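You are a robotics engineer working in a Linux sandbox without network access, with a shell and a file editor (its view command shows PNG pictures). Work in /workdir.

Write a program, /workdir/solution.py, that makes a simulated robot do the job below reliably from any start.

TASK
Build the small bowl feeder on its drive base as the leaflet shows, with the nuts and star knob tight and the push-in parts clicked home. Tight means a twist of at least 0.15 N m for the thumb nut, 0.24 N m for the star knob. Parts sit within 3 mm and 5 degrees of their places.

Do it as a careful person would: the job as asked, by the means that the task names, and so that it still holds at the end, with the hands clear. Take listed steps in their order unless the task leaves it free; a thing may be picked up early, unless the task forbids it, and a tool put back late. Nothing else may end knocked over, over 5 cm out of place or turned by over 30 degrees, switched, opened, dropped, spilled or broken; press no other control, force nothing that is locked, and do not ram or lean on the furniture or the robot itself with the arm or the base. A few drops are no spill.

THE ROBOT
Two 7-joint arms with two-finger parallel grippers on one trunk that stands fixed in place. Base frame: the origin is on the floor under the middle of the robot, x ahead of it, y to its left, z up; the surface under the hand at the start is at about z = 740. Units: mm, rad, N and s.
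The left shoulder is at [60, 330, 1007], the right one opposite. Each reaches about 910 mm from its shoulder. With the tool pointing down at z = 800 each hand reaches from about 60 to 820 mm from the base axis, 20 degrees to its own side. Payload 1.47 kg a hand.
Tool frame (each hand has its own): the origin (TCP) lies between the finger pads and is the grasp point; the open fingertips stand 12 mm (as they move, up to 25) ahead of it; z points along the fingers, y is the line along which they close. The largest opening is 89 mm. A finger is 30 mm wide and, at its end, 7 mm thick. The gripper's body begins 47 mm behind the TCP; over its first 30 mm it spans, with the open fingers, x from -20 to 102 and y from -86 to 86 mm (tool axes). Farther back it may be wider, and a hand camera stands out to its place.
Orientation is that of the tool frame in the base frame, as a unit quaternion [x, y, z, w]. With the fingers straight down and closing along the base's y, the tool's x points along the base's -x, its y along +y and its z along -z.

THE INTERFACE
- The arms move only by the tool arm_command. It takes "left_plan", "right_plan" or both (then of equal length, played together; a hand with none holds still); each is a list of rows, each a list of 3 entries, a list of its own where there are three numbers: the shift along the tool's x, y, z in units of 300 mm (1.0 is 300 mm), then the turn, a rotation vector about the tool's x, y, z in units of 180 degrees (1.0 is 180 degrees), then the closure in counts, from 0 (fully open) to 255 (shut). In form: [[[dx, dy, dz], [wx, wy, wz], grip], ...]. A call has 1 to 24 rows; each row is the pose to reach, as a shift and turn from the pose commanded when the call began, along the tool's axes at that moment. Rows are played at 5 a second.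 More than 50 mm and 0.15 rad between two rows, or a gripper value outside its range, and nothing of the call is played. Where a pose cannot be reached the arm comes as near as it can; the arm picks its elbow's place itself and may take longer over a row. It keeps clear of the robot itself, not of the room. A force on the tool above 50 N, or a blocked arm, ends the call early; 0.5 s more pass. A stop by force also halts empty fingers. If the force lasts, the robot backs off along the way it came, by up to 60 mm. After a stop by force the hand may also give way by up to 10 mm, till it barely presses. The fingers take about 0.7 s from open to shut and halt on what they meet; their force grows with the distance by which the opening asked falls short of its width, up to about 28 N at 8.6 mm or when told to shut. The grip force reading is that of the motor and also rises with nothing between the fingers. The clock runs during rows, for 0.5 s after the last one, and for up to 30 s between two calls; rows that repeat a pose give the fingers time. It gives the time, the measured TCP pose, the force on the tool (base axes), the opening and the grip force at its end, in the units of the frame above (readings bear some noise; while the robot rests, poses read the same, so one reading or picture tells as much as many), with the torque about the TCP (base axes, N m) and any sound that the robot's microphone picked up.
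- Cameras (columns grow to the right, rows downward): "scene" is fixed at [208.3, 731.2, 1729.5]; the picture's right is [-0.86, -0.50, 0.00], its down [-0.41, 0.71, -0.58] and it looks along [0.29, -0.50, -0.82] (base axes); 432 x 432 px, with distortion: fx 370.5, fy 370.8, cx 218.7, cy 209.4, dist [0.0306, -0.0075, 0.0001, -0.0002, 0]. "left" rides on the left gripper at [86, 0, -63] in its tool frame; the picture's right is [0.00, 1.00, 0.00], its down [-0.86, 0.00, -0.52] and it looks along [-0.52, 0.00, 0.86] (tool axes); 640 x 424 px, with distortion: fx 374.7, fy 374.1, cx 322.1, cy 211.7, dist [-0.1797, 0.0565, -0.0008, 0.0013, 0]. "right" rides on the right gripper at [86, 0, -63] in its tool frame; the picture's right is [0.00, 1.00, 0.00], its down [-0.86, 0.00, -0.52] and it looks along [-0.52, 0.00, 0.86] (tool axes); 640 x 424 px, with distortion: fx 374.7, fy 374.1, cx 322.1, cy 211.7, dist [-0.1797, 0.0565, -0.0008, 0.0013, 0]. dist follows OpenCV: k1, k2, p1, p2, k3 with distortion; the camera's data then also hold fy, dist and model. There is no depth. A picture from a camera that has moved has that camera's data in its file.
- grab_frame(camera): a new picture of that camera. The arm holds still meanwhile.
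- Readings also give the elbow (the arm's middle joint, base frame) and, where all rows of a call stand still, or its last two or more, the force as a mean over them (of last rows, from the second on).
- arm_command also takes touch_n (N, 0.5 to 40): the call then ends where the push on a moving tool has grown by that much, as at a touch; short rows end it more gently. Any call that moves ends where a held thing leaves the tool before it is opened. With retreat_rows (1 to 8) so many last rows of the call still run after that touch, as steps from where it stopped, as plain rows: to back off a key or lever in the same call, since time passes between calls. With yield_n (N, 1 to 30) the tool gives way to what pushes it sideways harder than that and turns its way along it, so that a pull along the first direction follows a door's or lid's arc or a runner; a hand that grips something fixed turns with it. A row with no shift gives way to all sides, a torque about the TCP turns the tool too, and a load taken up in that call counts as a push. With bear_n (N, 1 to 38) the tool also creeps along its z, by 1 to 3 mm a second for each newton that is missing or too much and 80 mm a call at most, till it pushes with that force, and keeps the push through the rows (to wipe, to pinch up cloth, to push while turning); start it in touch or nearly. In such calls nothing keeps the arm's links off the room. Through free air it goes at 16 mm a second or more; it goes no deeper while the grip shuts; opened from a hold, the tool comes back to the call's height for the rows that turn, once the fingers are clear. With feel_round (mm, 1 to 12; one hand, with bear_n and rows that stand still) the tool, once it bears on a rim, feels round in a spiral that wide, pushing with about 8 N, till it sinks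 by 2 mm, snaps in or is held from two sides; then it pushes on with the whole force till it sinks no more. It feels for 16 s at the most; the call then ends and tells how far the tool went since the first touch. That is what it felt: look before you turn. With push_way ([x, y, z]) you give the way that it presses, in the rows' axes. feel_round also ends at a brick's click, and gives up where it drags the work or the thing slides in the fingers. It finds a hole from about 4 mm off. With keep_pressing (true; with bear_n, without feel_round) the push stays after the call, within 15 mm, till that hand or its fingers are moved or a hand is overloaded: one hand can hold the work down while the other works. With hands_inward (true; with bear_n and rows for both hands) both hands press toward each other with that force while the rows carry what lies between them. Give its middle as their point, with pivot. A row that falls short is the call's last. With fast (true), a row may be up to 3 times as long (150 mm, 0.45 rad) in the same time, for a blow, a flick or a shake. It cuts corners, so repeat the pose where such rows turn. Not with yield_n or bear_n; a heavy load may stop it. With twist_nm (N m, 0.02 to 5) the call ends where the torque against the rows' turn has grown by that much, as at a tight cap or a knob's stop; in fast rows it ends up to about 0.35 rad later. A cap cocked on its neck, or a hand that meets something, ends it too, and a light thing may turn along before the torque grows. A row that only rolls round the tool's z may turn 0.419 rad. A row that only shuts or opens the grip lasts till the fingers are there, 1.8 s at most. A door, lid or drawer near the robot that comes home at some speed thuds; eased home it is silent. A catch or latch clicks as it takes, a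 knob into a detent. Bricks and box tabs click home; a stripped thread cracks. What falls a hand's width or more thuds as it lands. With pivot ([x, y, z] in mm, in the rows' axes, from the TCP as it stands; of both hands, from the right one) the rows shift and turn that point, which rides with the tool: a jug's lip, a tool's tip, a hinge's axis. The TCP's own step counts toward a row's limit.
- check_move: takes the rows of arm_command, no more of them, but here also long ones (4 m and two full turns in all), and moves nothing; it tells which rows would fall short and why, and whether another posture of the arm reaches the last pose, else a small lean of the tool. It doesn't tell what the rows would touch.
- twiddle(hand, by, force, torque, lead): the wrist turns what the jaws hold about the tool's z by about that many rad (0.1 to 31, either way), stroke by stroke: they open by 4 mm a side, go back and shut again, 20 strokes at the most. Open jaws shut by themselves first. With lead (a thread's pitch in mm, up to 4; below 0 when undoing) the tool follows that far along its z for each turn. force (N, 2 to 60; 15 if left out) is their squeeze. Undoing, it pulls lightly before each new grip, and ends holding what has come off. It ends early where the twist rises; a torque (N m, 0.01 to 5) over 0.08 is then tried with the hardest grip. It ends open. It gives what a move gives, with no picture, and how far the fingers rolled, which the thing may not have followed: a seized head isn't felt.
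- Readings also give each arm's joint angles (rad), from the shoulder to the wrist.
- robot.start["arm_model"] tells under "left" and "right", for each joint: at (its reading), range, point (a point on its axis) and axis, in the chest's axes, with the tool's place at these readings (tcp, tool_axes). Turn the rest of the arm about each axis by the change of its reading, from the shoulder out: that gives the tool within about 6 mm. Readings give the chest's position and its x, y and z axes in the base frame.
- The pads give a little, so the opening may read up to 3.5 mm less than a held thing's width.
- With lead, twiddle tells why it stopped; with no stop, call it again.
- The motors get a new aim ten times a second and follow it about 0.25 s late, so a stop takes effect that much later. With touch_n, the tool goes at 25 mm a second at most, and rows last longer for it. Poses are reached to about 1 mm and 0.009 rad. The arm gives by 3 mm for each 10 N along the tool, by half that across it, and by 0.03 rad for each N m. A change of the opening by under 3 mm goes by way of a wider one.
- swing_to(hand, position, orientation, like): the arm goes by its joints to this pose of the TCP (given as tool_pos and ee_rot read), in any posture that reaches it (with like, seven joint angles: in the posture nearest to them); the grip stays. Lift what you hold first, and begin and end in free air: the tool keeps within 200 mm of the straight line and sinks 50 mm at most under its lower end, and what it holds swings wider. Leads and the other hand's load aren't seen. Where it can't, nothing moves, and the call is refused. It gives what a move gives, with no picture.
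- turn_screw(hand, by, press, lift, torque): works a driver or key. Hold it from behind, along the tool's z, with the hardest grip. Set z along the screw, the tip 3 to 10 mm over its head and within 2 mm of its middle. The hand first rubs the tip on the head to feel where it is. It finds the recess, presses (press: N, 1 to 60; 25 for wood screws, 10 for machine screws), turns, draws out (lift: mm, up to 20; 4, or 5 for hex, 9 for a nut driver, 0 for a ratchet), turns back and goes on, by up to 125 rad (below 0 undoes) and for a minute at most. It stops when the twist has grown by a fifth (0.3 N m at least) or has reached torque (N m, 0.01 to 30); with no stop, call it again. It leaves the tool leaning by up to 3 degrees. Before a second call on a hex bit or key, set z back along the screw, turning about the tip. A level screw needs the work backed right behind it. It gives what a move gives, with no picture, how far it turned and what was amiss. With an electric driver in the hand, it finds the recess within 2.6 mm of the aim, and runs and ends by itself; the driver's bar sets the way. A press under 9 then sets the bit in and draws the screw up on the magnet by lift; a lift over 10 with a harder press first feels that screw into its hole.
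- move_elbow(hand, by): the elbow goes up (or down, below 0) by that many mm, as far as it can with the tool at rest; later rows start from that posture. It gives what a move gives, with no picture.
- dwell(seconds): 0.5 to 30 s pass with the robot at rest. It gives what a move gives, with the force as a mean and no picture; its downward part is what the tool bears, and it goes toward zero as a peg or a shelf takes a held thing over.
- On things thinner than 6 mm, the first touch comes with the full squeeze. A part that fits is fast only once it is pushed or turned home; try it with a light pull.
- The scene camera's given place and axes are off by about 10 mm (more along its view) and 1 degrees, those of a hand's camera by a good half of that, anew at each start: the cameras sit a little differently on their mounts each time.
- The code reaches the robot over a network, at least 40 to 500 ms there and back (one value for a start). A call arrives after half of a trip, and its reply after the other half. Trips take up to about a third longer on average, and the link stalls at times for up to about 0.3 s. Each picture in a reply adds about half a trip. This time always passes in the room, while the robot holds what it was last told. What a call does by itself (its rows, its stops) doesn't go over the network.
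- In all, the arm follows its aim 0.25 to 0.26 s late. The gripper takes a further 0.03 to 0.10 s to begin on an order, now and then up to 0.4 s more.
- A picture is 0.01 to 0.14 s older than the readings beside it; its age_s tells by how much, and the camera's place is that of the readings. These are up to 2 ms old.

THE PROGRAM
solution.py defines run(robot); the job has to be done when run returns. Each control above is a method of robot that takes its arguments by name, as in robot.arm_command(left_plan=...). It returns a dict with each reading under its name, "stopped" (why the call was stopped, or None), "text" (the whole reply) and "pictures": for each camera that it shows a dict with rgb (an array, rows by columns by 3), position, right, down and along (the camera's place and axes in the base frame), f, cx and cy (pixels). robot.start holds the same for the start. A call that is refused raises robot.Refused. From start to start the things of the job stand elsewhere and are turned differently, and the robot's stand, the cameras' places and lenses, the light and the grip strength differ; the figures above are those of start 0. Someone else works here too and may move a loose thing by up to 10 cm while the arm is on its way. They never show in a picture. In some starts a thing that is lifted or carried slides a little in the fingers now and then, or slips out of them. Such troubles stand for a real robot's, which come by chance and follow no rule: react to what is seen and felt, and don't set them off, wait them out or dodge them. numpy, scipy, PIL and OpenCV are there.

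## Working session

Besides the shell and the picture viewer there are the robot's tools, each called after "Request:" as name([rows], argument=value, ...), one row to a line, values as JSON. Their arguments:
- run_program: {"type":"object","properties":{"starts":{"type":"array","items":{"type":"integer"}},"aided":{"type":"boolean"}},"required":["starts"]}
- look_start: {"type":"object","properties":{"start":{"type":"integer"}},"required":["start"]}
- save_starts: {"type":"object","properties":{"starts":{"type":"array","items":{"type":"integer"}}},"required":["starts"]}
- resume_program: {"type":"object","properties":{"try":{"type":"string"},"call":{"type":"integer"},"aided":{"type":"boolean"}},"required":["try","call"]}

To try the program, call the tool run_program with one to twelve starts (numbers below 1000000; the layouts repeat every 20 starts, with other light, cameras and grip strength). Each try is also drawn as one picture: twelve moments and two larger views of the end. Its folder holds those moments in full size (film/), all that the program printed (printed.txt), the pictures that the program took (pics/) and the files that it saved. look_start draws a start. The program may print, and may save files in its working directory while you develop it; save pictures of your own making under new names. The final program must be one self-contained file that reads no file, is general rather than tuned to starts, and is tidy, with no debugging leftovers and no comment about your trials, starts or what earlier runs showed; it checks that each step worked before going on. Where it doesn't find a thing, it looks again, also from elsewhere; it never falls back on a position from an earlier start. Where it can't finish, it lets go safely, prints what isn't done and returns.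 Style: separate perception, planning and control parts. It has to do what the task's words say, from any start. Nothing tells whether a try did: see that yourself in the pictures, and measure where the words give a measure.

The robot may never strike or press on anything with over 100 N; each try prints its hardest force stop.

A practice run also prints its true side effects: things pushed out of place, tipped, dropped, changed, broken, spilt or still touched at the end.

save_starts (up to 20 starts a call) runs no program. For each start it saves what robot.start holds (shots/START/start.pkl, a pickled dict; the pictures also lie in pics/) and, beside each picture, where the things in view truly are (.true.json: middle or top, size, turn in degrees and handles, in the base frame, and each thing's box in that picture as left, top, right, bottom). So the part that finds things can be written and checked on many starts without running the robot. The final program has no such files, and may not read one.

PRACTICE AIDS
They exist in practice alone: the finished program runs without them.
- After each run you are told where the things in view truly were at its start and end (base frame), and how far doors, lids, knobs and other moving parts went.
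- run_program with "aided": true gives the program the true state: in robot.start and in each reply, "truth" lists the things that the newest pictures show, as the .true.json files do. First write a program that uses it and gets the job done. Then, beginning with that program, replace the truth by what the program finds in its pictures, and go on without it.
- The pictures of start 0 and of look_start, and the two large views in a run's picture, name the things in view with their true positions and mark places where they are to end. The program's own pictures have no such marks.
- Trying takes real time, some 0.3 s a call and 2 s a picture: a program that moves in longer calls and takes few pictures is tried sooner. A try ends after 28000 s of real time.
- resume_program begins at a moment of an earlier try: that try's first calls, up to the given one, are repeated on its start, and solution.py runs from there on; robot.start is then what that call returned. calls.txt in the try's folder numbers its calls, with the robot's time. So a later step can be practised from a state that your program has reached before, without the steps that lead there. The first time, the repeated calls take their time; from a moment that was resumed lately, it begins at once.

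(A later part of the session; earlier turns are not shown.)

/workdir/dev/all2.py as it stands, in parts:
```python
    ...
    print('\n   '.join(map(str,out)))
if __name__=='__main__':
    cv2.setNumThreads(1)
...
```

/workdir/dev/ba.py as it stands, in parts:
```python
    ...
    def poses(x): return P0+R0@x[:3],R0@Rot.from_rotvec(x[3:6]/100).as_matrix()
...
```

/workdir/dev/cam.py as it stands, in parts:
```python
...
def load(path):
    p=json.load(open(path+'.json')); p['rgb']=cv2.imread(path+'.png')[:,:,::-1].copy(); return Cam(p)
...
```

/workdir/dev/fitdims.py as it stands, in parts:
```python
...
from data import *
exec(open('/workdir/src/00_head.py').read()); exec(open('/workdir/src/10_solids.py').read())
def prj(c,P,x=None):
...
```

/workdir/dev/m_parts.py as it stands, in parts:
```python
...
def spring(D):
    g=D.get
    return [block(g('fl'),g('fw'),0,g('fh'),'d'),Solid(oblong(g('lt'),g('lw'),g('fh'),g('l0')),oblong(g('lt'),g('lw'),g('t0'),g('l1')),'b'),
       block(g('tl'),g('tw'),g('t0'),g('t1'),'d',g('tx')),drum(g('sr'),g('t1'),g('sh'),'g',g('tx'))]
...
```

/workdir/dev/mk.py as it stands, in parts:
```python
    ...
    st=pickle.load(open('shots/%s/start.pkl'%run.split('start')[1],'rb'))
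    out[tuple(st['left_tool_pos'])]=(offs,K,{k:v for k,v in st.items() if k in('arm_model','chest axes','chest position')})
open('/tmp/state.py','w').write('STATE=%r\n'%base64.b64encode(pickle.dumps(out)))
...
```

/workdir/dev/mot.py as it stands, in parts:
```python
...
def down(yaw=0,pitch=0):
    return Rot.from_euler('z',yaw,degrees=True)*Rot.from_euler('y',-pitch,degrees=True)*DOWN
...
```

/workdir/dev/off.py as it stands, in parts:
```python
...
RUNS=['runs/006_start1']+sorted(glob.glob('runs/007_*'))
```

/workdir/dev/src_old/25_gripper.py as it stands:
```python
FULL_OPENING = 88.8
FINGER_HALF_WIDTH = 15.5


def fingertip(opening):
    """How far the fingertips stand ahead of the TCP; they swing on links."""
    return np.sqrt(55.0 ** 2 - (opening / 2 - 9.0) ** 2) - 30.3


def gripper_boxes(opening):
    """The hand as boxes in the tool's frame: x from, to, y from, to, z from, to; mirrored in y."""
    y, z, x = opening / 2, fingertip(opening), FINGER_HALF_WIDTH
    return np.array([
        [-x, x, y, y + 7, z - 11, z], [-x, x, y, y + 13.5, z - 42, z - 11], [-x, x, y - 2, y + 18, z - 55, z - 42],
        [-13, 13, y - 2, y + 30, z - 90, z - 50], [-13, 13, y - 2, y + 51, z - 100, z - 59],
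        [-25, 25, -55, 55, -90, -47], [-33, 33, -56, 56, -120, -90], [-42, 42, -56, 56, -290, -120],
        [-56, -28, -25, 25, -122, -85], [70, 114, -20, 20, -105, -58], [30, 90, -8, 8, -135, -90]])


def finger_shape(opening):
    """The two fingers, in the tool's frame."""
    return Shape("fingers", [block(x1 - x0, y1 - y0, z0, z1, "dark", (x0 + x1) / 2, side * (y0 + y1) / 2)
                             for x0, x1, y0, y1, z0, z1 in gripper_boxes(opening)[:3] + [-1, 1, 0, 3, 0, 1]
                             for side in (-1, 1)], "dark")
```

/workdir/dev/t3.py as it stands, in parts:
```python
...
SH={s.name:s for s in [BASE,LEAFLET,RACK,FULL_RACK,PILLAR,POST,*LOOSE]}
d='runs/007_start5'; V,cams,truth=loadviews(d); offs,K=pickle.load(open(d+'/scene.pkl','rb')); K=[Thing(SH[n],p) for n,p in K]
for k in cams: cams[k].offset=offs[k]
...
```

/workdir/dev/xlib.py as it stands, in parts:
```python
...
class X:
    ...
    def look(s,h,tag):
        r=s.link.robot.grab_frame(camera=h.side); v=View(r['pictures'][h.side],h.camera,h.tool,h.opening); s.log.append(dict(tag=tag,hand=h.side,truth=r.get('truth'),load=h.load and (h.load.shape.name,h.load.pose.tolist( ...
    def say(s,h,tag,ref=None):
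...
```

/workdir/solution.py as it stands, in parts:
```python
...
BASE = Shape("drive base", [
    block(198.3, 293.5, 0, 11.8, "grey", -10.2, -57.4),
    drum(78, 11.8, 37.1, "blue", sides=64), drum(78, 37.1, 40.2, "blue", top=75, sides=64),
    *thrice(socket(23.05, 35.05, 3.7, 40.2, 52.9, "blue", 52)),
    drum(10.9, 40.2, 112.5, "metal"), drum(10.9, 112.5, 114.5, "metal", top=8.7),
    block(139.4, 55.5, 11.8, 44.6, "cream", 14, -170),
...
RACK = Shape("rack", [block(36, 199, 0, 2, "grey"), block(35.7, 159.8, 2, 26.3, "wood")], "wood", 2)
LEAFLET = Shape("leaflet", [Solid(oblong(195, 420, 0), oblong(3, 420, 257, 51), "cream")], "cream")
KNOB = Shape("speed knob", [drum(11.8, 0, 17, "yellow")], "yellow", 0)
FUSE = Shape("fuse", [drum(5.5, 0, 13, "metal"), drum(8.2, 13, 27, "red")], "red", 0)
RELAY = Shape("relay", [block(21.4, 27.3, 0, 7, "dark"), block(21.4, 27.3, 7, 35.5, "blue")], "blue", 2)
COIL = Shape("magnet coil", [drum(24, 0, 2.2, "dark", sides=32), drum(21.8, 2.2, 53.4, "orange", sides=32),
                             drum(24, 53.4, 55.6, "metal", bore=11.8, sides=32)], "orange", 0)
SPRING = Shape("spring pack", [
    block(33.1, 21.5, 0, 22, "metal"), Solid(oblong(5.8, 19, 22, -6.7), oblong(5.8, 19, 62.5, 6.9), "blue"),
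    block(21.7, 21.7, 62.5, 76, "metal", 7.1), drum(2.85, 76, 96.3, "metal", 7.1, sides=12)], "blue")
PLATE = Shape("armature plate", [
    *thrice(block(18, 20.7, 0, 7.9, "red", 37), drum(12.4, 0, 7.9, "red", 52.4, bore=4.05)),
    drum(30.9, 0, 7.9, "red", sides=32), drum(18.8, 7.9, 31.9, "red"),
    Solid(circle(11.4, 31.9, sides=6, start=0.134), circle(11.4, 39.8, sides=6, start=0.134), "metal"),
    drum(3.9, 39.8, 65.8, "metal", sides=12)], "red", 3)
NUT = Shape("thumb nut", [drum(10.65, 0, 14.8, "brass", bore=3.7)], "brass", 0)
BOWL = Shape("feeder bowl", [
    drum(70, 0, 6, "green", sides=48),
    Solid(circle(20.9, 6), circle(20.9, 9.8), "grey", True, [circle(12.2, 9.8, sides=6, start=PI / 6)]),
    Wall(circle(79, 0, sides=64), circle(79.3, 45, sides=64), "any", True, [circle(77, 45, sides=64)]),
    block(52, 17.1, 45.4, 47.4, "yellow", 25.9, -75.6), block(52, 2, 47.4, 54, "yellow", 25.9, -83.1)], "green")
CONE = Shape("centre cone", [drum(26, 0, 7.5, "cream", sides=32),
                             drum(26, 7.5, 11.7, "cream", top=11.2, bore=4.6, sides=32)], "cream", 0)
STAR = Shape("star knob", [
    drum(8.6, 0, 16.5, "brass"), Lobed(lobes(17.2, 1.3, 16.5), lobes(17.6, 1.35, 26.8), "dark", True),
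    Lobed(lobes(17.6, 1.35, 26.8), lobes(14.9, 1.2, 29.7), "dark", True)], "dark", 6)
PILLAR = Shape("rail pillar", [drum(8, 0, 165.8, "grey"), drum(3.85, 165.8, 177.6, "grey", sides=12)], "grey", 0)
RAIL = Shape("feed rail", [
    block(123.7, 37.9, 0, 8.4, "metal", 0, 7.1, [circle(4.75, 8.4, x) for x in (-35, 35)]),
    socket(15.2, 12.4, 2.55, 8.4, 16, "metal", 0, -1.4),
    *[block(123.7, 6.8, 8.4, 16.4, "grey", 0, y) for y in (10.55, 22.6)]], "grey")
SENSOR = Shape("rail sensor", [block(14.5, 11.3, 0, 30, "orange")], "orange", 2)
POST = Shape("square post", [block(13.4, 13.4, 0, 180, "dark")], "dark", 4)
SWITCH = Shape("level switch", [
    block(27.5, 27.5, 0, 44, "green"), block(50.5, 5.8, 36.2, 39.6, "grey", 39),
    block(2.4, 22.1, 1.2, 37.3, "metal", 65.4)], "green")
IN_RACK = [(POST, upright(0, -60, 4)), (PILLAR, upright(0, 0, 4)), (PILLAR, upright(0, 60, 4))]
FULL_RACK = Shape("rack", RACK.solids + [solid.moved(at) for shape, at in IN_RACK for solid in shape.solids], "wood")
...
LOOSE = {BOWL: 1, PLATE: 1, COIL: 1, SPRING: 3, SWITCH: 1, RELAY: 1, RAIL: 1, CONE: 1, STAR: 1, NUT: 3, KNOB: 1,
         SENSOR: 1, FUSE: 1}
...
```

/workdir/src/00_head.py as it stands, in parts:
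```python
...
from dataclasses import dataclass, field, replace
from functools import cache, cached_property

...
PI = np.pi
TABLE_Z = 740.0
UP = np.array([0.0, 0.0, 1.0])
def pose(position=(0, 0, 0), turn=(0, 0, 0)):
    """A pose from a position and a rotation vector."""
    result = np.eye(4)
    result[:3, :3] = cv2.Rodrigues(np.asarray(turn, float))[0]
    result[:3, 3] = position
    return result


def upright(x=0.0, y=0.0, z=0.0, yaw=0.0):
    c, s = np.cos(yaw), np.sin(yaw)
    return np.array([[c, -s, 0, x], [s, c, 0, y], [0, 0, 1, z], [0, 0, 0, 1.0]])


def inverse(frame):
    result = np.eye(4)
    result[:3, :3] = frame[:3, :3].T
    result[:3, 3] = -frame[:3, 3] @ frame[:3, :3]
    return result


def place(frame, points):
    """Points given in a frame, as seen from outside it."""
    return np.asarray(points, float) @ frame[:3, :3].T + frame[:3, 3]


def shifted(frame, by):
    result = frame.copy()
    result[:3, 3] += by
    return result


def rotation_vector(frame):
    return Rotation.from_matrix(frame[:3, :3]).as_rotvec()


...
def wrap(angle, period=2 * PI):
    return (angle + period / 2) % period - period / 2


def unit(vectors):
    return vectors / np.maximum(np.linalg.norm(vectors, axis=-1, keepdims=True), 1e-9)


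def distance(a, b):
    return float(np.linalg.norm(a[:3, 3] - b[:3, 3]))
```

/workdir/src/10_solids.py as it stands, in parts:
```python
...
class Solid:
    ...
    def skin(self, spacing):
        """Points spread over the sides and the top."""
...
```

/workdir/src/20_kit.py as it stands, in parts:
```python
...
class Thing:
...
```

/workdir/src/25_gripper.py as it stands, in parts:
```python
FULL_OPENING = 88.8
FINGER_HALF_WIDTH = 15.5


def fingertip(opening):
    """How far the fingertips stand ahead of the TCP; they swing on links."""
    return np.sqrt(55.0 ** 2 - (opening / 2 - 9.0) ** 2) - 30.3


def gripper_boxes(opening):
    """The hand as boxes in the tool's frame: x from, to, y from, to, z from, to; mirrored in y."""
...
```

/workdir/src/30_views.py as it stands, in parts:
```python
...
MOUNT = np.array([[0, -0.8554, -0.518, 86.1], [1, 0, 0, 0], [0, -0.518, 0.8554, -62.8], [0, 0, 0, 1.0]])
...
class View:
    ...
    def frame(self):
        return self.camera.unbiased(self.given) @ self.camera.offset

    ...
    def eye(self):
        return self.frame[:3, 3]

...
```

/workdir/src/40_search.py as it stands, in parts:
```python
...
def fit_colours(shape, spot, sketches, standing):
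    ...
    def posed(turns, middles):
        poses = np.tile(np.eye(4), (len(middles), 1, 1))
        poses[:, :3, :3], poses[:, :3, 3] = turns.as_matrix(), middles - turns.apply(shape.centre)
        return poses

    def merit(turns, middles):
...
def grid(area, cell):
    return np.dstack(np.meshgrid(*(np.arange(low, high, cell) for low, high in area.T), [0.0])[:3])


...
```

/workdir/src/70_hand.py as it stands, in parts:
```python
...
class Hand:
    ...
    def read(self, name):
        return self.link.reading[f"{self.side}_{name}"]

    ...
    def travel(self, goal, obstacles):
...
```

```bash
cd /workdir && cat > src/22_leaflet.py <<'E'
@dataclass(frozen=True)
class Pinch:
    """A place where a part can be held."""
    point: tuple            # comes to lie between the pads
    axis: str               # the line along which they close: "x", "y", "z", or "round" for any level one
    width: float
    depth: float            # how far the fingertips should reach past the point
    floor: float = -np.inf  # the height in the part below which the fingers may not go


PINCHES = {
    KNOB: [Pinch((0, 0, 11), "round", 23.4, 6)],
    FUSE: [Pinch((0, 0, 21), "round", 16.4, 6)],
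    RELAY: [Pinch((0, 0, 25), "y", 27.3, 10), Pinch((0, 0, 25), "x", 21.4, 10)],
    COIL: [Pinch((0, 0, 44), "round", 48, 14), Pinch((0, 0, 32), "round", 48, 10)],
    SPRING: [Pinch((7.1, 0, 69), axis, 21.7, 11) for axis in "yx"],
    PLATE: [Pinch((0, 0, 23), "round", 37.6, 11)],
    NUT: [Pinch((0, 0, 10), "round", 21.4, 5)],
    BOWL: [Pinch((78, 0, 36), "x", 5, 13, floor=22.5)],
    CONE: [Pinch((0, 0, 5), "round", 52, 3.3)],
    STAR: [Pinch((0, 0, 22), "y", 36, 7)],
    PILLAR: [Pinch((0, 0, z), "round", 16, 14) for z in (150, 125)],
    RAIL: [*[Pinch((x, 7.1, 6), "y", 37.9, 4) for x in (0, 35, -35)], Pinch((0, 13, 8.2), "z", 16.4, 6)],
    SENSOR: [Pinch((0, 0, 22), "y", 11.3, 9), Pinch((0, 0, 22), "x", 14.2, 9)],
    POST: [Pinch((0, 0, z), "y", 13.4, 14) for z in (164, 135)],
    SWITCH: [Pinch((0, 0, 30), "y", 27.5, 12), Pinch((0, 0, 16), "x", 27.5, 8), Pinch((0, 0, 22), "z", 44, 8)],
}


@dataclass(eq=False)
class Step:
    """The fitting of one part."""
    shape: Shape
    seat: np.ndarray        # its place, in the frame of the drive base
    entry: float            # how far above that place it stays if it lands on the rim
    rests_on: tuple = ()    # the steps whose parts give it its place, if not the base
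    clicks: bool = False
    pitch: float = 0.0      # of its thread, if it is screwed on
    torque: float = 0.0     # N m, a little over what counts as tight
    passage: float = 0.0    # the height of a stud that it has to pass before it enters


def leaflet_steps():
    """The steps in the order of the leaflet."""
    panel = [Step(KNOB, upright(-32, -170, 46.2), 11.8, clicks=True),
             Step(FUSE, upright(13, -170, 45.2), 11.8, clicks=True),
             Step(RELAY, upright(58, -170, 45.6), 7.9, clicks=True)]
    coil = Step(COIL, upright(0, 0, 40.2), 74.3)
    springs = [Step(SPRING, upright(yaw=k * 2 * PI / 3) @ upright(52, 0, 40.2, -PI / 2), 12.7) for k in range(3)]
    plate = Step(PLATE, upright(0, 0, 116.2, np.radians(-7.67)), 20.3, tuple(springs))
    nuts = [Step(NUT, spring.seat @ upright(7.1, 0, 83.9), 12.4, (spring,), pitch=1.0, torque=0.2) for spring in springs]
    bowl = Step(BOWL, upright(0, 0, 148.1, -PI / 2), 7.9, (plate,), passage=34)
    cone = Step(CONE, upright(0, 0, 158), 24, (plate,))
    star = Step(STAR, upright(0, 0, 169.8), 12.2, (plate,), pitch=1.25, torque=0.3)
    pillars = [Step(PILLAR, upright(-91.6, y, 12), 19.9, clicks=True) for y in (-85, -155)]
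    rail = Step(RAIL, upright(-91.6, -120, 177.8, -PI / 2), 11.8, tuple(pillars))
    sensor = Step(SENSOR, rail.seat @ upright(0, -1.4, 8.4), 7.6, (rail,))
    post = Step(POST, upright(35, -105, 12), 31.9)
    switch = Step(SWITCH, upright(35, -105, 170, PI / 2), 22, (post,))
    return [*panel, coil, *springs, plate, *nuts, bowl, cone, star, *pillars, rail, sensor, post, switch]
E
cat > src/50_kinematics.py <<'E'
# ======================================================================================
# Planning
# ======================================================================================

def pointing_down(position, yaw, lean=0.0):
    """The tool pointing down. At yaw 0 its camera looks ahead; lean tips the fingers that way."""
    return upright(*position, yaw) @ pose(turn=(0, PI - lean, 0))


def tool_yaw(tools):
    return np.arctan2(-tools[..., 0, 1], tools[..., 1, 1])


def backed_off(tools, by):
    """Poses of the tool drawn back along its fingers."""
    return tools @ pose((0, 0, -by))


class Arm:
    """The kinematics of one arm, in the posture with the elbow up. Most methods take a stack of poses."""
    REST = np.array([0.0, 0.0, 0.0, 1.8, 0.0, 1.34, 0.0])
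    MOVING = [0, 1, 3, 4, 5, 6]
    STRAIGHTEST = 0.62      # the elbow's angle, a little short of full stretch
    CROSSING = 225.0        # how far it may work on the side of the other arm, which waits there

    def __init__(self, model, chest):
        self.at = np.array(model["at"])
        self.limits = np.array(model["range"])
        self.points = place(chest, model["point"])
        self.axes = np.array(model["axis"]) @ chest[:3, :3].T
        self.tool = np.eye(4)
        self.tool[:3] = np.c_[np.transpose(model["tool_axes"]), model["tcp"]]
        self.tool = chest @ self.tool
        self.shoulder = self.points[1]
        self.sense, self.side = np.sign(self.axes[0, 2]), np.sign(self.shoulder[1])
        self.waiting = pointing_down([330, 430 * self.side, 1100], 0.75 * PI * self.side)

    def forward(self, joints):
        """The tool's poses, and a point on each joint's axis with that axis."""
        turns, shifts, points, axes = np.tile(np.eye(3), (len(joints), 1, 1)), np.zeros((len(joints), 3)), [], []
        for point, axis, angles in zip(self.points, self.axes, (joints - self.at).T[..., None, None]):
            points.append(turns @ point + shifts)
            axes.append(turns @ axis)
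            cross = np.cross(np.eye(3), axis)
            turns = turns @ (np.eye(3) + np.sin(angles) * cross + (1 - np.cos(angles)) * (cross @ cross))
            shifts = points[-1] - turns @ point
        return poses_of(turns, shifts) @ self.tool, np.stack(points, 1), np.stack(axes, 1)

    def polar(self, tools):
        """Bearing and distance from the shoulder, and the wrist's roll (0 with the camera outward)."""
        dx, dy = (tools[..., :2, 3] - self.shoulder[:2]).T
        bearing = np.arctan2(dy, dx)
        return bearing, np.hypot(dx, dy), wrap(tool_yaw(tools) - bearing - PI)

    def solve(self, tools):
        """The joint angles for poses of the tool, and which of those poses the arm can take."""
        bearing, _, roll = self.polar(tools)
        joints = np.tile(self.REST, (len(tools), 1))
        joints[:, 0], joints[:, 6] = self.sense * bearing, -self.sense * roll
        for _ in range(22):
            now, points, axes = self.forward(joints)
            turn = Rotation.from_matrix(tools[:, :3, :3] @ now[:, :3, :3].mT).as_rotvec()
            error = np.c_[(tools[:, :3, 3] - now[:, :3, 3]) / 300, turn]
            if np.abs(error).max() < 1e-3:
                break
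            slope = np.dstack([np.cross(axes, now[:, None, :3, 3] - points) / 300, axes])[:, self.MOVING]
            step = np.linalg.solve(slope @ slope.mT + 1e-3 * np.eye(6), slope @ error[..., None])[..., 0]
            joints[:, self.MOVING] += step * 0.5 / np.abs(step).max(1, keepdims=True).clip(0.5)
            joints[:, 3] = joints[:, 3].clip(self.STRAIGHTEST)
        margin = np.minimum(joints - self.limits[:, 0], self.limits[:, 1] - joints)
        ends = np.stack([tools[:, :3, 3], points[:, 5], points[:, 6]], 1)
        clear = ((ends[..., 1] * self.side > -self.CROSSING) & (ends[..., 0] > 130)
                 & (np.linalg.norm(ends[..., :2] - self.shoulder[:2], axis=2) > 150)).all(1)
        return joints, (np.abs(error).max(1) < 2e-3) & (margin.min(1) > 0.05) & (margin[:, 6] > 0.25) & (joints[:, 5] > 0.3) & clear

    @staticmethod
    def strain(joints):
        """How awkward postures are: near full stretch, or with the wrist near the end of its travel."""
        return 5 * (0.85 - joints[:, 3]).clip(0) + 3 * (np.abs(joints[:, 6]) - 2.2).clip(0) + 0.3 * np.abs(joints[:, 4])
E
cat > src/55_clearance.py <<'E'
LEAST_GAPS = np.array([0.8, 1.5, 3, 4, 4, 5, 5, 8, 5, 6, 5])       # round each of the hand's boxes


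def crowding(gaps):
    """The cost of the gaps round the hand's boxes; infinite where one is too small."""
    return np.where((gaps >= LEAST_GAPS).all(-1), 1.5 * (1 - gaps / (2.5 * LEAST_GAPS + 3)).clip(0).sum(-1), np.inf)


@cache
def hand_points(opening, spacing=np.inf):
    """For each of the hand's boxes its corners, or a lattice of points through it, in the tool's frame."""
    lattices = [np.array(list(itertools.product(*(np.linspace(low, high, int((high - low) / spacing) + 2)
                                                  for low, high in box.reshape(3, 2))))) for box in gripper_boxes(opening)]
    return [np.vstack([points, points * [1, -1, 1]]) for points in lattices]


def table_gaps(tools, width):
    """How high each of the hand's boxes stays above the table, from open to shut on a width."""
    corners = np.hstack([hand_points(width), hand_points(width + SPARE_OPENING)])
    return np.einsum("nj,bkj->nbk", tools[:, 2, :3], corners).min(2) + tools[:, 2, 3:] - TABLE_Z


def box_gaps(points, opening):
    """How near points in the tool's frame come to each of the hand's boxes."""
    boxes, points = gripper_boxes(opening), np.c_[points[:, 0], np.abs(points[:, 1]), points[:, 2]]
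    gaps = np.full(len(boxes), 25.0)
    points = points[((points > boxes[:, ::2].min(0) - 25) & (points < boxes[:, 1::2].max(0) + 8)).all(1)]
    if len(points):
        outside = np.maximum(boxes[:, None, ::2] - points, points - boxes[:, None, 1::2]).clip(0)
        gaps = np.minimum(gaps, np.sqrt((outside ** 2).sum(2).min(1)))
    return gaps


class Obstacles:
    """The surfaces that a hand has to keep off, as points and as a map of heights."""
    CELL, CORNER, CELLS = 4.0, np.array([0.0, -900.0]), np.array([300, 450])
    LINK_RADIUS = 55

    def __init__(self, things):
        self.points = np.vstack([place(thing.pose, thing.shape.skin) for thing in things] + [np.zeros((1, 3))])
        heights = np.full(self.CELLS, TABLE_Z, np.float32)
        np.maximum.at(heights, self.cells(self.points), self.points[:, 2])
        self.maps = {0: heights}

    def cells(self, points):
        return tuple(np.moveaxis(((points[..., :2] - self.CORNER) / self.CELL).clip(0, self.CELLS - 1).astype(int), -1, 0))

    def height(self, points, within):
        """The height of the tallest thing within a distance of each point."""
        if within not in self.maps:
            size = 2 * round(within / self.CELL) + 1
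            self.maps[within] = cv2.dilate(self.maps[0], cv2.getStructuringElement(cv2.MORPH_ELLIPSE, (size, size)))
        return self.maps[within][self.cells(points)]

    def gaps(self, tool, opening):
        points = self.points[self.points[:, 2] > tool[2, 3] - 90]
        return box_gaps(place(inverse(tool), points), opening)

    def spare_links(self, arm, joints):
        """For each posture, whether the forearm and the wrist keep clear."""
        points = arm.forward(joints)[1]
        spine = np.vstack([np.linspace(points[:, 3], points[:, 5], 9), np.linspace(points[:, 5], points[:, 6], 4)])
        return (spine[..., 2] - self.height(spine, self.LINK_RADIUS)).min(0) > self.LINK_RADIUS


def straight(start, goal, step):
    """Poses along the direct way, the goal included."""
    turn = rotation_vector(inverse(start) @ goal)
    count = max(1, int(np.ceil(max(distance(start, goal) / step, np.linalg.norm(turn) / 0.12))))
    return [shifted(start @ pose(turn=turn * k / count), (goal[:3, 3] - start[:3, 3]) * k / count)
            for k in range(1, count + 1)]


def sweep(arm, start, goal, bulge, easing):
    """Poses round the shoulder from one pose to another, swerving aside and leaning less on the way."""
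    ends = np.array([[*arm.polar(tool), *rotation_vector(upright(yaw=-tool_yaw(tool)) @ tool @ pose(turn=(0, -PI, 0))), tool[2, 3]]
                     for tool in (start, goal)])
    chord, change = goal[:3, 3] - start[:3, 3], np.abs(ends[1] - ends[0])
    turning = change[0] + change[2] + change[3:6].sum() + 3 * easing * np.abs(ends[:, 3:6]).max()
    count = int((np.hypot(*chord[:2]) + 2 * abs(bulge)) / 20 + turning / 0.1) + 2
    way, arch = np.linspace(*ends, count), np.sin(np.linspace(0, PI, count))[:, None]
    bearing, reach, roll = way[:, :3].T
    positions = np.c_[arm.shoulder[0] + reach * np.cos(bearing), arm.shoulder[1] + reach * np.sin(bearing), way[:, 6]]
    turns = (Rotation.from_rotvec(np.outer(bearing + roll + PI, UP)) * Rotation.from_rotvec(way[:, 3:6] * (1 - easing * arch))
             * Rotation.from_rotvec([0, PI, 0]))
    return poses_of(turns.as_matrix(), positions + bulge * arch * unit(np.cross(UP, chord)))


def lifted(way, needs):
    """A way raised to the heights that it needs, in one climb and one descent."""
    along = np.r_[0, np.cumsum(np.linalg.norm(np.diff(way[:, :2, 3], axis=0), axis=1))]
    needs = needs.copy()
    needs[[0, -1]] = np.maximum(needs, way[:, 2, 3])[[0, -1]]
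    needs = np.minimum(np.maximum.accumulate(needs), np.maximum.accumulate(needs[::-1])[::-1])
    way = way.copy()
    way[:, 2, 3] = (needs - 1.3 * np.abs(along[:, None] - along)).max(1)
    return way


def plan_route(arm, obstacles, table, start, goal, opening, load=None, headroom=120.0):
    """The way between two poses, without the upright legs at its ends; None if there is none.

    An empty hand keeps some headroom over the table. A load goes low and round things
    where it can, so that it would not fall far."""
    body = np.vstack(hand_points(opening, 22.0))
    if load:
        body, headroom = np.vstack([body, place(load.pose, load.shape.skin[::4]), place(load.pose, load.shape.corners)]), 0
    side, over = (14, 14) if load else (22, 22)
    routes = []
    for easing, bulge in itertools.product((0, 1), (0, 60, -60, 130, -130, 220, -220)):
        if abs(bulge) > 0.7 * distance(start, goal):
            continue
        way = sweep(arm, start, goal, bulge, easing)
        points = body @ way[:, :3, :3].mT + way[:, None, :3, 3]
        floor = np.maximum(obstacles.height(points, side) + over, TABLE_Z + headroom)
        way = lifted(way, way[:, 2, 3] + (floor - points[..., 2]).max(1))
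        track = np.concatenate([[start], way, [goal]]) @ (load.pose if load else np.eye(4))
        track, harm = track[:, :3, 3], 1.0
        if load:
            near_edge = ((track[:, :2] < table[0] + 70) | (track[:, :2] > table[1] - 70)).any(1)
            harm = (1 + (track[:, 2] - TABLE_Z) / 100 + 2 * (obstacles.height(track, side) > TABLE_Z + 5) + 2 * near_edge)[1:]
        routes.append((np.sum(harm * np.linalg.norm(np.diff(track, axis=0), axis=1)) * (1 + easing), way))
    for _, way in sorted(routes, key=lambda route: route[0]):
        joints, possible = arm.solve(way)
        legs = straight(start, way[0], 20)[1:] + straight(goal, way[-1], 20)[1:]
        if (possible[1:].all() and np.abs(np.diff(joints, axis=0)).max() < 0.7 and obstacles.spare_links(arm, joints)[1:].all()
                and all(obstacles.gaps(tool, opening).min() > 0.5 for tool in legs)):
            return way
    return None


def viewpoints(arm, obstacles, target, span, roll):
    """Poses that the arm can take with its camera aimed at a point, from about a span away."""
    bearing = np.arctan2(*(target - arm.shoulder)[1::-1])
    tools = []
    for farther, lean in itertools.product((0, 60, 120), (0, -0.25, 0.2, -0.5, 0.45, -0.8)):
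        tool = pointing_down((0, 0, 0), bearing + PI + roll, lean)
        tools.append(shifted(tool, target - place(tool @ MOUNT, (0, 0, span + farther))))
    tools = np.array(tools)
    points = np.vstack(hand_points(FULL_OPENING, 22.0)) @ tools[:, :3, :3].mT + tools[:, None, :3, 3]
    clear = (points[..., 2] - obstacles.height(points, 22).clip(TABLE_Z + 70)).min(1) > 25
    return tools[arm.solve(tools)[1] & clear]
E
cat > src/60_grasps.py <<'E'
@dataclass(eq=False)
class Grasp:
    """A way to hold a kind of part: the tool's pose in the part's frame."""
    shape: Shape
    pinch: Pinch
    pose: np.ndarray
    cost: float

    @property
    def opening(self):
        return self.pinch.width + SPARE_OPENING

    @cached_property
    def possible(self):
        """Whether the hand keeps clear of the part itself."""
        lowest = place(self.pose, hand_points(self.pinch.width)[0])[:, 2].min()
        gaps = box_gaps(place(inverse(self.pose), self.shape.skin), self.opening)
        return lowest >= self.pinch.floor and (gaps >= np.minimum(LEAST_GAPS, 3)).all()

    @cached_property
    def standoff(self):
        """How far back the hand has to be for its fingers to be well clear of the part."""
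        rear = place(inverse(self.pose), self.shape.corners)[:, 2].min()
        return float(np.clip(fingertip(self.opening) - rear + 25, 50, 85))


def symmetries(shape):
    count = shape.fold or 24
    return np.array([upright(yaw=k * 2 * PI / count) for k in range(count)])


@cache
def grasps(shape):
    """All grasps of a shape that differ by more than its symmetry. Off the middle of the pads they cost more."""
    found = []
    for rank, pinch in enumerate(PINCHES[shape]):
        yaws = {"x": [90, 270], "y": [0, 180], "z": [0, 180], "round": range(0, 360, 20)}[pinch.axis]
        yaws = [yaw for yaw in yaws if yaw < 360 / (shape.fold or 24)]
        holds = [(across, depth, abs(across) / 7 + 1.2 * (1 - depth / pinch.depth) + 0.3 * rank)
                 for across in (0, 6, -6, 11, -11) for depth in {pinch.depth, max(2.2, pinch.depth / 2), 2.2}]
        for yaw, lean, (across, depth, cost) in itertools.product(np.radians(yaws), np.radians(range(-180, 180, 15)), holds):
            tool = pose(pinch.point, (PI / 2 * (pinch.axis == "z"), 0, 0)) @ pointing_down((0, 0, 0), yaw, lean)
            found.append(Grasp(shape, pinch, tool @ pose((across, 0, depth - fingertip(pinch.width))), cost))
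    return found


def posture_cost(tools, width):
    """The cost of the tool's lean and of its nearness to the table."""
    lean, sideways = np.arccos(-tools[:, 2, 2].clip(-1, 1)), np.abs(np.arcsin(tools[:, 2, 1].clip(-1, 1)))
    cost = np.where((lean < 1.33) & (sideways < 0.65), 1.5 * lean + 2.5 * lean ** 2 + 2 * sideways, np.inf)
    return cost + crowding(table_gaps(tools, width))


def levelled(part):
    """A part's pose, spun about its own axis till its y axis is level if the part is round."""
    return part.pose @ upright(yaw=np.arctan2(part.pose[2, 1], part.pose[2, 0]) * (part.shape.fold == 0))


def set_downs(grasp):
    """Ways to let a held part go just over the table, as the part's poses over the origin with their costs.

    Upright is best; leaning so little that it rights itself comes next, and lying is last."""
    shape = grasp.shape
    foot = shape.corners[shape.corners[:, 2] < 0.1, :2]
    foot = np.ptp(foot, axis=0).min() / 2
    tools = np.array([grasp.pose] + [pose(turn=(side, 0, 0)) @ pointing_down((0, 0, 0), 0, lean)
                                     for side in (0, 0.6, -0.6) for lean in np.radians(range(-75, 46, 15))])
    parts = tools @ inverse(grasp.pose)
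    sink = TABLE_Z - (parts[:, 2, :3] @ shape.corners.T).min(1) - parts[:, 2, 3]
    parts[:, 2, 3] += sink
    drop = (LEAST_GAPS + 0.7 - table_gaps(parts @ grasp.pose, grasp.pinch.width)).max(1).clip(0)
    parts[:, 2, 3] += drop
    parts[:, :2, 3] = -(parts[:, :3, :3] @ shape.centre)[:, :2]
    tilt = np.arccos(parts[:, 2, 2].clip(-1, 1))
    cost = (np.minimum(14 * (tilt / np.arctan2(foot, shape.centre[2])) ** 2, 18 + 2 * tilt) + 30 * (tilt - 1.75).clip(0)
            + np.where(drop < 14, drop / (1 + foot / 4), np.inf) + posture_cost(parts @ grasp.pose, grasp.pinch.width))
    return parts[np.isfinite(cost)], cost[np.isfinite(cost)]


@dataclass
class Transfer:
    """The carrying of a part: by which arm, how held, and the tool's poses at both ends."""
    arm: Arm
    grasp: Grasp
    pick: np.ndarray
    goal: np.ndarray
    cost: float


def cheapest_first(options, patience=60):
    """Plans in about the order of their cost, from options that give their least cost and a maker of plans."""
    waiting = []
    for least, make in sorted((option for option in options if np.isfinite(option[0])), key=lambda option: option[0]):
        while waiting and waiting[0].cost < least + 1.5:
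            yield waiting.pop(0)
        plans = make()
        if plans is not None:
            waiting, patience = sorted(waiting + plans, key=lambda plan: plan.cost), patience - 1
        if not patience:
            break
    yield from waiting


class Planner:
    """Chooses how a part is to be held and carried, among the other things on the table."""

    def __init__(self, arms, table, others, failures):
        self.arms, self.table, self.obstacles = arms, table, Obstacles(others)
        self.failures = failures        # poses of the tool at which something went wrong

    def stances(self, tools, grasp, arms):
        """For each arm, those of the tool's poses that it can take and leave, with their costs and wrist angles."""
        costs = posture_cost(tools, grasp.pinch.width)
        tools, costs = tools[np.isfinite(costs)], costs[np.isfinite(costs)]
        for failed in self.failures:
            costs += 2 * ((np.linalg.norm(tools[:, :3, 3] - failed[:3, 3], axis=1) < 25)
                          & ((tools[:, :3, :3] * failed[:3, :3]).sum((1, 2)) > 2.8))

        @cache
        def room(k):
            return crowding(np.minimum(*(self.obstacles.gaps(backed_off(tools[k], by), grasp.opening) for by in (0, 35))))
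        found = {arm: [] for arm in self.arms}
        for arm in arms if len(tools) else ():
            joints, possible = arm.solve(np.vstack([tools, backed_off(tools, grasp.standoff)]))
            possible = (possible & self.obstacles.spare_links(arm, joints)).reshape(2, -1).all(0)
            strain = arm.strain(joints).reshape(2, -1).max(0)
            found[arm] = [(tools[k], costs[k] + strain[k] + room(k), joints[k, 6])
                          for k in np.flatnonzero(possible) if np.isfinite(room(k))]
        return found

    def transfers(self, grasp, picks, goals, extra=0.0, holder=None):
        """The best few pairs of poses for picking up and putting down. A holder has picked up already."""
        if not (holder or grasp.possible):
            return None
        starts = {holder: [(picks[0], 0.0, 0.0)]} if holder else self.stances(picks, grasp, self.arms)
        ends = self.stances(goals, grasp, [arm for arm in starts if starts[arm]])
        plans = [Transfer(arm, grasp, pick, goal, grasp.cost + extra + cost + more + 0.2 * abs(wrist - later))
                 for arm in starts for pick, cost, wrist in starts[arm] for goal, more, later in ends[arm]]
        return sorted(plans, key=lambda plan: plan.cost)[::3][:4]

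    @staticmethod
    def least(places, grasp):
        return posture_cost(places @ grasp.pose, grasp.pinch.width).min()

    def to_seat(self, part, seat):
        """Plans that take a part straight to its seat."""
        turns = symmetries(part.shape)
        picks, seats = levelled(part) @ turns, seat @ turns
        return cheapest_first((grasp.cost + self.least(picks, grasp) + self.least(seats[:1], grasp),
                               partial(self.transfers, grasp, picks @ grasp.pose, seats @ grasp.pose))
                              for grasp in grasps(part.shape) if grasp.pose[2, 2] < -0.2)

    def free_spots(self, part, seat):
        """Open places on the table, handy for an arm that reaches the seat well, with their costs."""
        points = grid(self.table + [[100], [-100]], 20.0).reshape(-1, 3)
        half = part.shape.radius if part.pose[2, 2] > 0.9 and part.shape.height < 100 else part.shape.extent
        cost = np.hypot(*(points - part.middle)[:, :2].T) / 200 + np.hypot(*(points - seat[:3, 3])[:, :2].T) / 500
        for room, dearer in ((25, 99), (45, 2), (70, 1), (110, 0.6)):
            cost += dearer * (self.obstacles.height(points, round(half + room)) > TABLE_Z + 1)
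        cost += np.min([sum((np.abs(np.hypot(*(at - arm.shoulder)[..., :2].T) - 480) - slack).clip(0) / 25
                            for at, slack in ((points, 130), (seat[:3, 3], 220))) for arm in self.arms], 0)
        spots = []
        for k in np.argsort(cost):
            if len(spots) < 6 and cost[k] < 50 and all(np.linalg.norm(points[k] - spot) > 90 for spot, _ in spots):
                spots.append((points[k], cost[k]))
        return spots

    def to_table(self, part, seat, held=None):
        """Plans that stand a part on open table, or bring it nearer to that. Held is an arm with its grasp."""
        picks, spots, options = levelled(part) @ symmetries(part.shape), self.free_spots(part, seat), []
        spins = np.array([upright(yaw=yaw) for yaw in np.arange(12) * PI / 6])

        def plans(grasp, down, cost):
            found = []
            for spot, dearer in spots:
                more = self.transfers(grasp, picks @ grasp.pose, pose(spot) @ spins @ down @ grasp.pose, cost + dearer, held and held[0])
                if more is None or len(found) > 4:
                    return found or None
                found += more
            return found
        for grasp in [held[1]] if held else grasps(part.shape):
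            least = 0.0 if held else self.least(picks, grasp)
            if np.isfinite(least):
                downs, costs = set_downs(grasp)
                for k in np.argsort(costs)[:8 if held else 2]:
                    rest = costs[k] - self.least(downs[k][None], grasp)
                    options.append((grasp.cost + least + costs[k], partial(plans, grasp, downs[k], rest)))
        return cheapest_first(options)
E
python - <<'E'
p='/workdir/src/00_head.py'; s=open(p).read()
s=s.replace('from functools import cache, cached_property','from functools import cache, cached_property, partial')
s=s.replace('''def upright(''','''def poses_of(turns, positions):
    """A stack of poses from rotation matrices and positions."""
    result = np.tile(np.eye(4), (len(positions), 1, 1))
    result[:, :3, :3], result[:, :3, 3] = turns, positions
    return result


def upright(''')
open(p,'w').write(s)
p='/workdir/src/25_gripper.py'; s=open(p).read()
s=s.replace('FINGER_HALF_WIDTH = 15.5\n','FINGER_HALF_WIDTH = 15.5\nSPARE_OPENING = 10.0        # how much wider than a part the fingers open round it\n')
open(p,'w').write(s)
p='/workdir/src/40_search.py'; s=open(p).read()
s=s.replace('''        poses = np.tile(np.eye(4), (len(middles), 1, 1))
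        poses[:, :3, :3], poses[:, :3, 3] = turns.as_matrix(), middles - turns.apply(shape.centre)
        return poses
''','''        return poses_of(turns.as_matrix(), middles - turns.apply(shape.centre))
''')
open(p,'w').write(s)
import numpy, scipy; print(numpy.__version__, scipy.__version__)
E
cat > dev/tp.py <<'E'
# offline check of the planner on the true layouts
from off import *
from multiprocessing import Pool
def layout(n):
    st=pickle.load(open('shots/%d/start.pkl'%n,'rb')); chest=np.eye(4); chest[:3]=np.c_[np.transpose(st['chest axes']),st['chest position']]
    return [Arm(st['arm_model'][h],chest) for h in('left','right')]
SH={s.name:s for s in [BASE,LEAFLET,RACK,FULL_RACK,PILLAR,POST,*LOOSE]}
def scene(d):
    K=[Thing(SH[n],p) for n,p in pickle.load(open(d+'/scene.pkl','rb'))[1]]
    r=[k for k in K if k.shape is FULL_RACK][0]; r.shape=RACK; K+=[Thing(s,r.pose@at) for s,at in IN_RACK]
    c=K[0].pose[:2,3]; return K,np.array([c-[268,708],c-[268,708]+[720,1310]])
def lean(T): return round(np.degrees(np.arccos(-T[2,2].clip(-1,1)))*np.sign(-T[2,0] or 1))
def first(plans,part,K,table,tries=25):
    O=Obstacles([k for k in K if k is not part]); A=Obstacles(K)
    for n,p in enumerate(itertools.islice(plans,tries)):
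        w=plan_route(p.arm,O,table,p.pick,shifted(p.goal,25*UP),round(p.grasp.pinch.width),Thing(part.shape,inverse(p.grasp.pose)))
        if w is not None and plan_route(p.arm,A,table,p.arm.waiting,backed_off(p.pick,p.grasp.standoff),p.grasp.opening) is not None: return n,p,w
    return None,None,None
def f(d):
    arms=layout(int(d.split('start')[1])); K,table=scene(d); out=[d]
    for step in leaflet_steps():
        seat=K[0].pose@step.seat; c=[k for k in K if k.shape is step.shape and not k.fitted]
        if not c: continue
        part=min(c,key=lambda k:distance(k.pose,seat)); t0=time.time()
        P=Planner(arms,table,[k for k in K if k is not part],[]); n,p,w=first(P.to_seat(part,seat),part,K,table); txt=''
        if p is None or p.cost>8:
            txt='DIRECT %s -> stage'%(p and round(p.cost,1)); n,q,w=first(P.to_table(part,seat),part,K,table)
            if q is None: txt+=' NONE'
            else:
                txt+=' %.1f lean %d'%(q.cost,lean(q.pick)); part.pose=q.goal@inverse(q.grasp.pose); n,p,w=first(P.to_seat(part,seat),part,K,table)
        out.append('%-14s %s %s %.1fs'%(step.shape.name,txt,p and '#%d %s cost %.1f grip %.1f lean %d'%(n,'LR'[arms.index(p.arm)],p.cost,p.grasp.cost,lean(p.pick)),time.time()-t0))
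        part.pose=seat; part.fitted=True
    print('\n  '.join(out))
if __name__=='__main__':
    cv2.setNumThreads(1)
    with Pool(2) as p: p.map(f,[RUNS[int(a)] for a in sys.argv[1:]] or RUNS,1)
E
export OMP_NUM_THREADS=1 OPENBLAS_NUM_THREADS=1; time python -u dev/tp.py 0 1
```

```text
2.3.5 1.16.1
runs/006_start1
  speed knob      #0 R cost 0.0 grip 0.0 lean 0 1.2s
  fuse            #0 R cost 0.1 grip 0.0 lean 0 0.9s
  relay           #0 R cost 0.0 grip 0.0 lean 0 0.4s
  magnet coil     #0 L cost 0.0 grip 0.0 lean 0 0.8s
  spring pack     #0 L cost 0.0 grip 0.0 lean 0 0.6s
  spring pack     #0 L cost 0.1 grip 0.0 lean 0 0.4s
  spring pack     #0 R cost 1.0 grip 0.0 lean 0 0.4s
  armature plate  #0 L cost 0.1 grip 0.0 lean 0 0.8s
  thumb nut       #0 R cost 0.0 grip 0.0 lean 0 1.1s
  thumb nut       #0 R cost 0.9 grip 0.9 lean 0 1.9s
  thumb nut       #0 R cost 0.0 grip 0.0 lean 0 0.9s
  feeder bowl     #0 L cost 1.3 grip 0.0 lean 0 0.6s
  centre cone     #1 R cost 1.1 grip 0.0 lean 0 1.8s
  star knob       #0 R cost 0.0 grip 0.0 lean 0 0.7s
  rail pillar     #0 R cost 0.0 grip 0.0 lean 0 1.1s
  rail pillar     #0 R cost 0.0 grip 0.0 lean 0 0.6s
  feed rail       #0 L cost 2.1 grip 0.5 lean 0 0.6s
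  rail sensor     #0 R cost 0.1 grip 0.0 lean 0 0.4s
  square post     #0 R cost 0.1 grip 0.0 lean 0 0.5s
  level switch    #1 R cost 1.5 grip 0.0 lean -15 2.0s
runs/007_start0
  speed knob      #0 R cost 1.2 grip 0.9 lean 0 1.1s
  fuse            #0 R cost 0.0 grip 0.0 lean 0 0.9s
  relay           #0 L cost 0.4 grip 0.0 lean 0 0.4s
  magnet coil     #4 R cost 1.1 grip 0.0 lean -15 5.0s
  spring pack     #0 L cost 0.8 grip 0.0 lean 0 0.5s
  spring pack     #0 L cost 1.3 grip 0.0 lean 0 0.4s
  spring pack     #0 L cost 0.4 grip 0.0 lean 0 0.4s
  armature plate  #0 L cost 0.1 grip 0.0 lean 0 0.6s
  thumb nut       #0 L cost 0.0 grip 0.0 lean 0 0.8s
  thumb nut       #0 L cost 1.1 grip 0.0 lean 0 1.1s
  thumb nut       #0 R cost 0.0 grip 0.0 lean 0 0.9s
  feeder bowl     #0 L cost 1.9 grip 0.0 lean 0 0.8s
  centre cone     #0 L cost 1.0 grip 0.0 lean 0 0.9s
  star knob       #0 R cost 1.4 grip 0.0 lean -15 0.7s
  rail pillar     #0 R cost 0.0 grip 0.0 lean 0 0.7s
  rail pillar     #0 R cost 0.0 grip 0.0 lean 0 0.7s
  feed rail       #0 R cost 1.0 grip 0.5 lean 0 0.7s
  rail sensor     #2 R cost 3.0 grip 1.2 lean 15 3.8s
  square post     #0 R cost 0.1 grip 0.0 lean 0 0.6s
  level switch    #0 R cost 0.8 grip 0.0 lean 0 0.9s
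real	0m23.139s
user	0m39.974s
sys	0m0.519s
```

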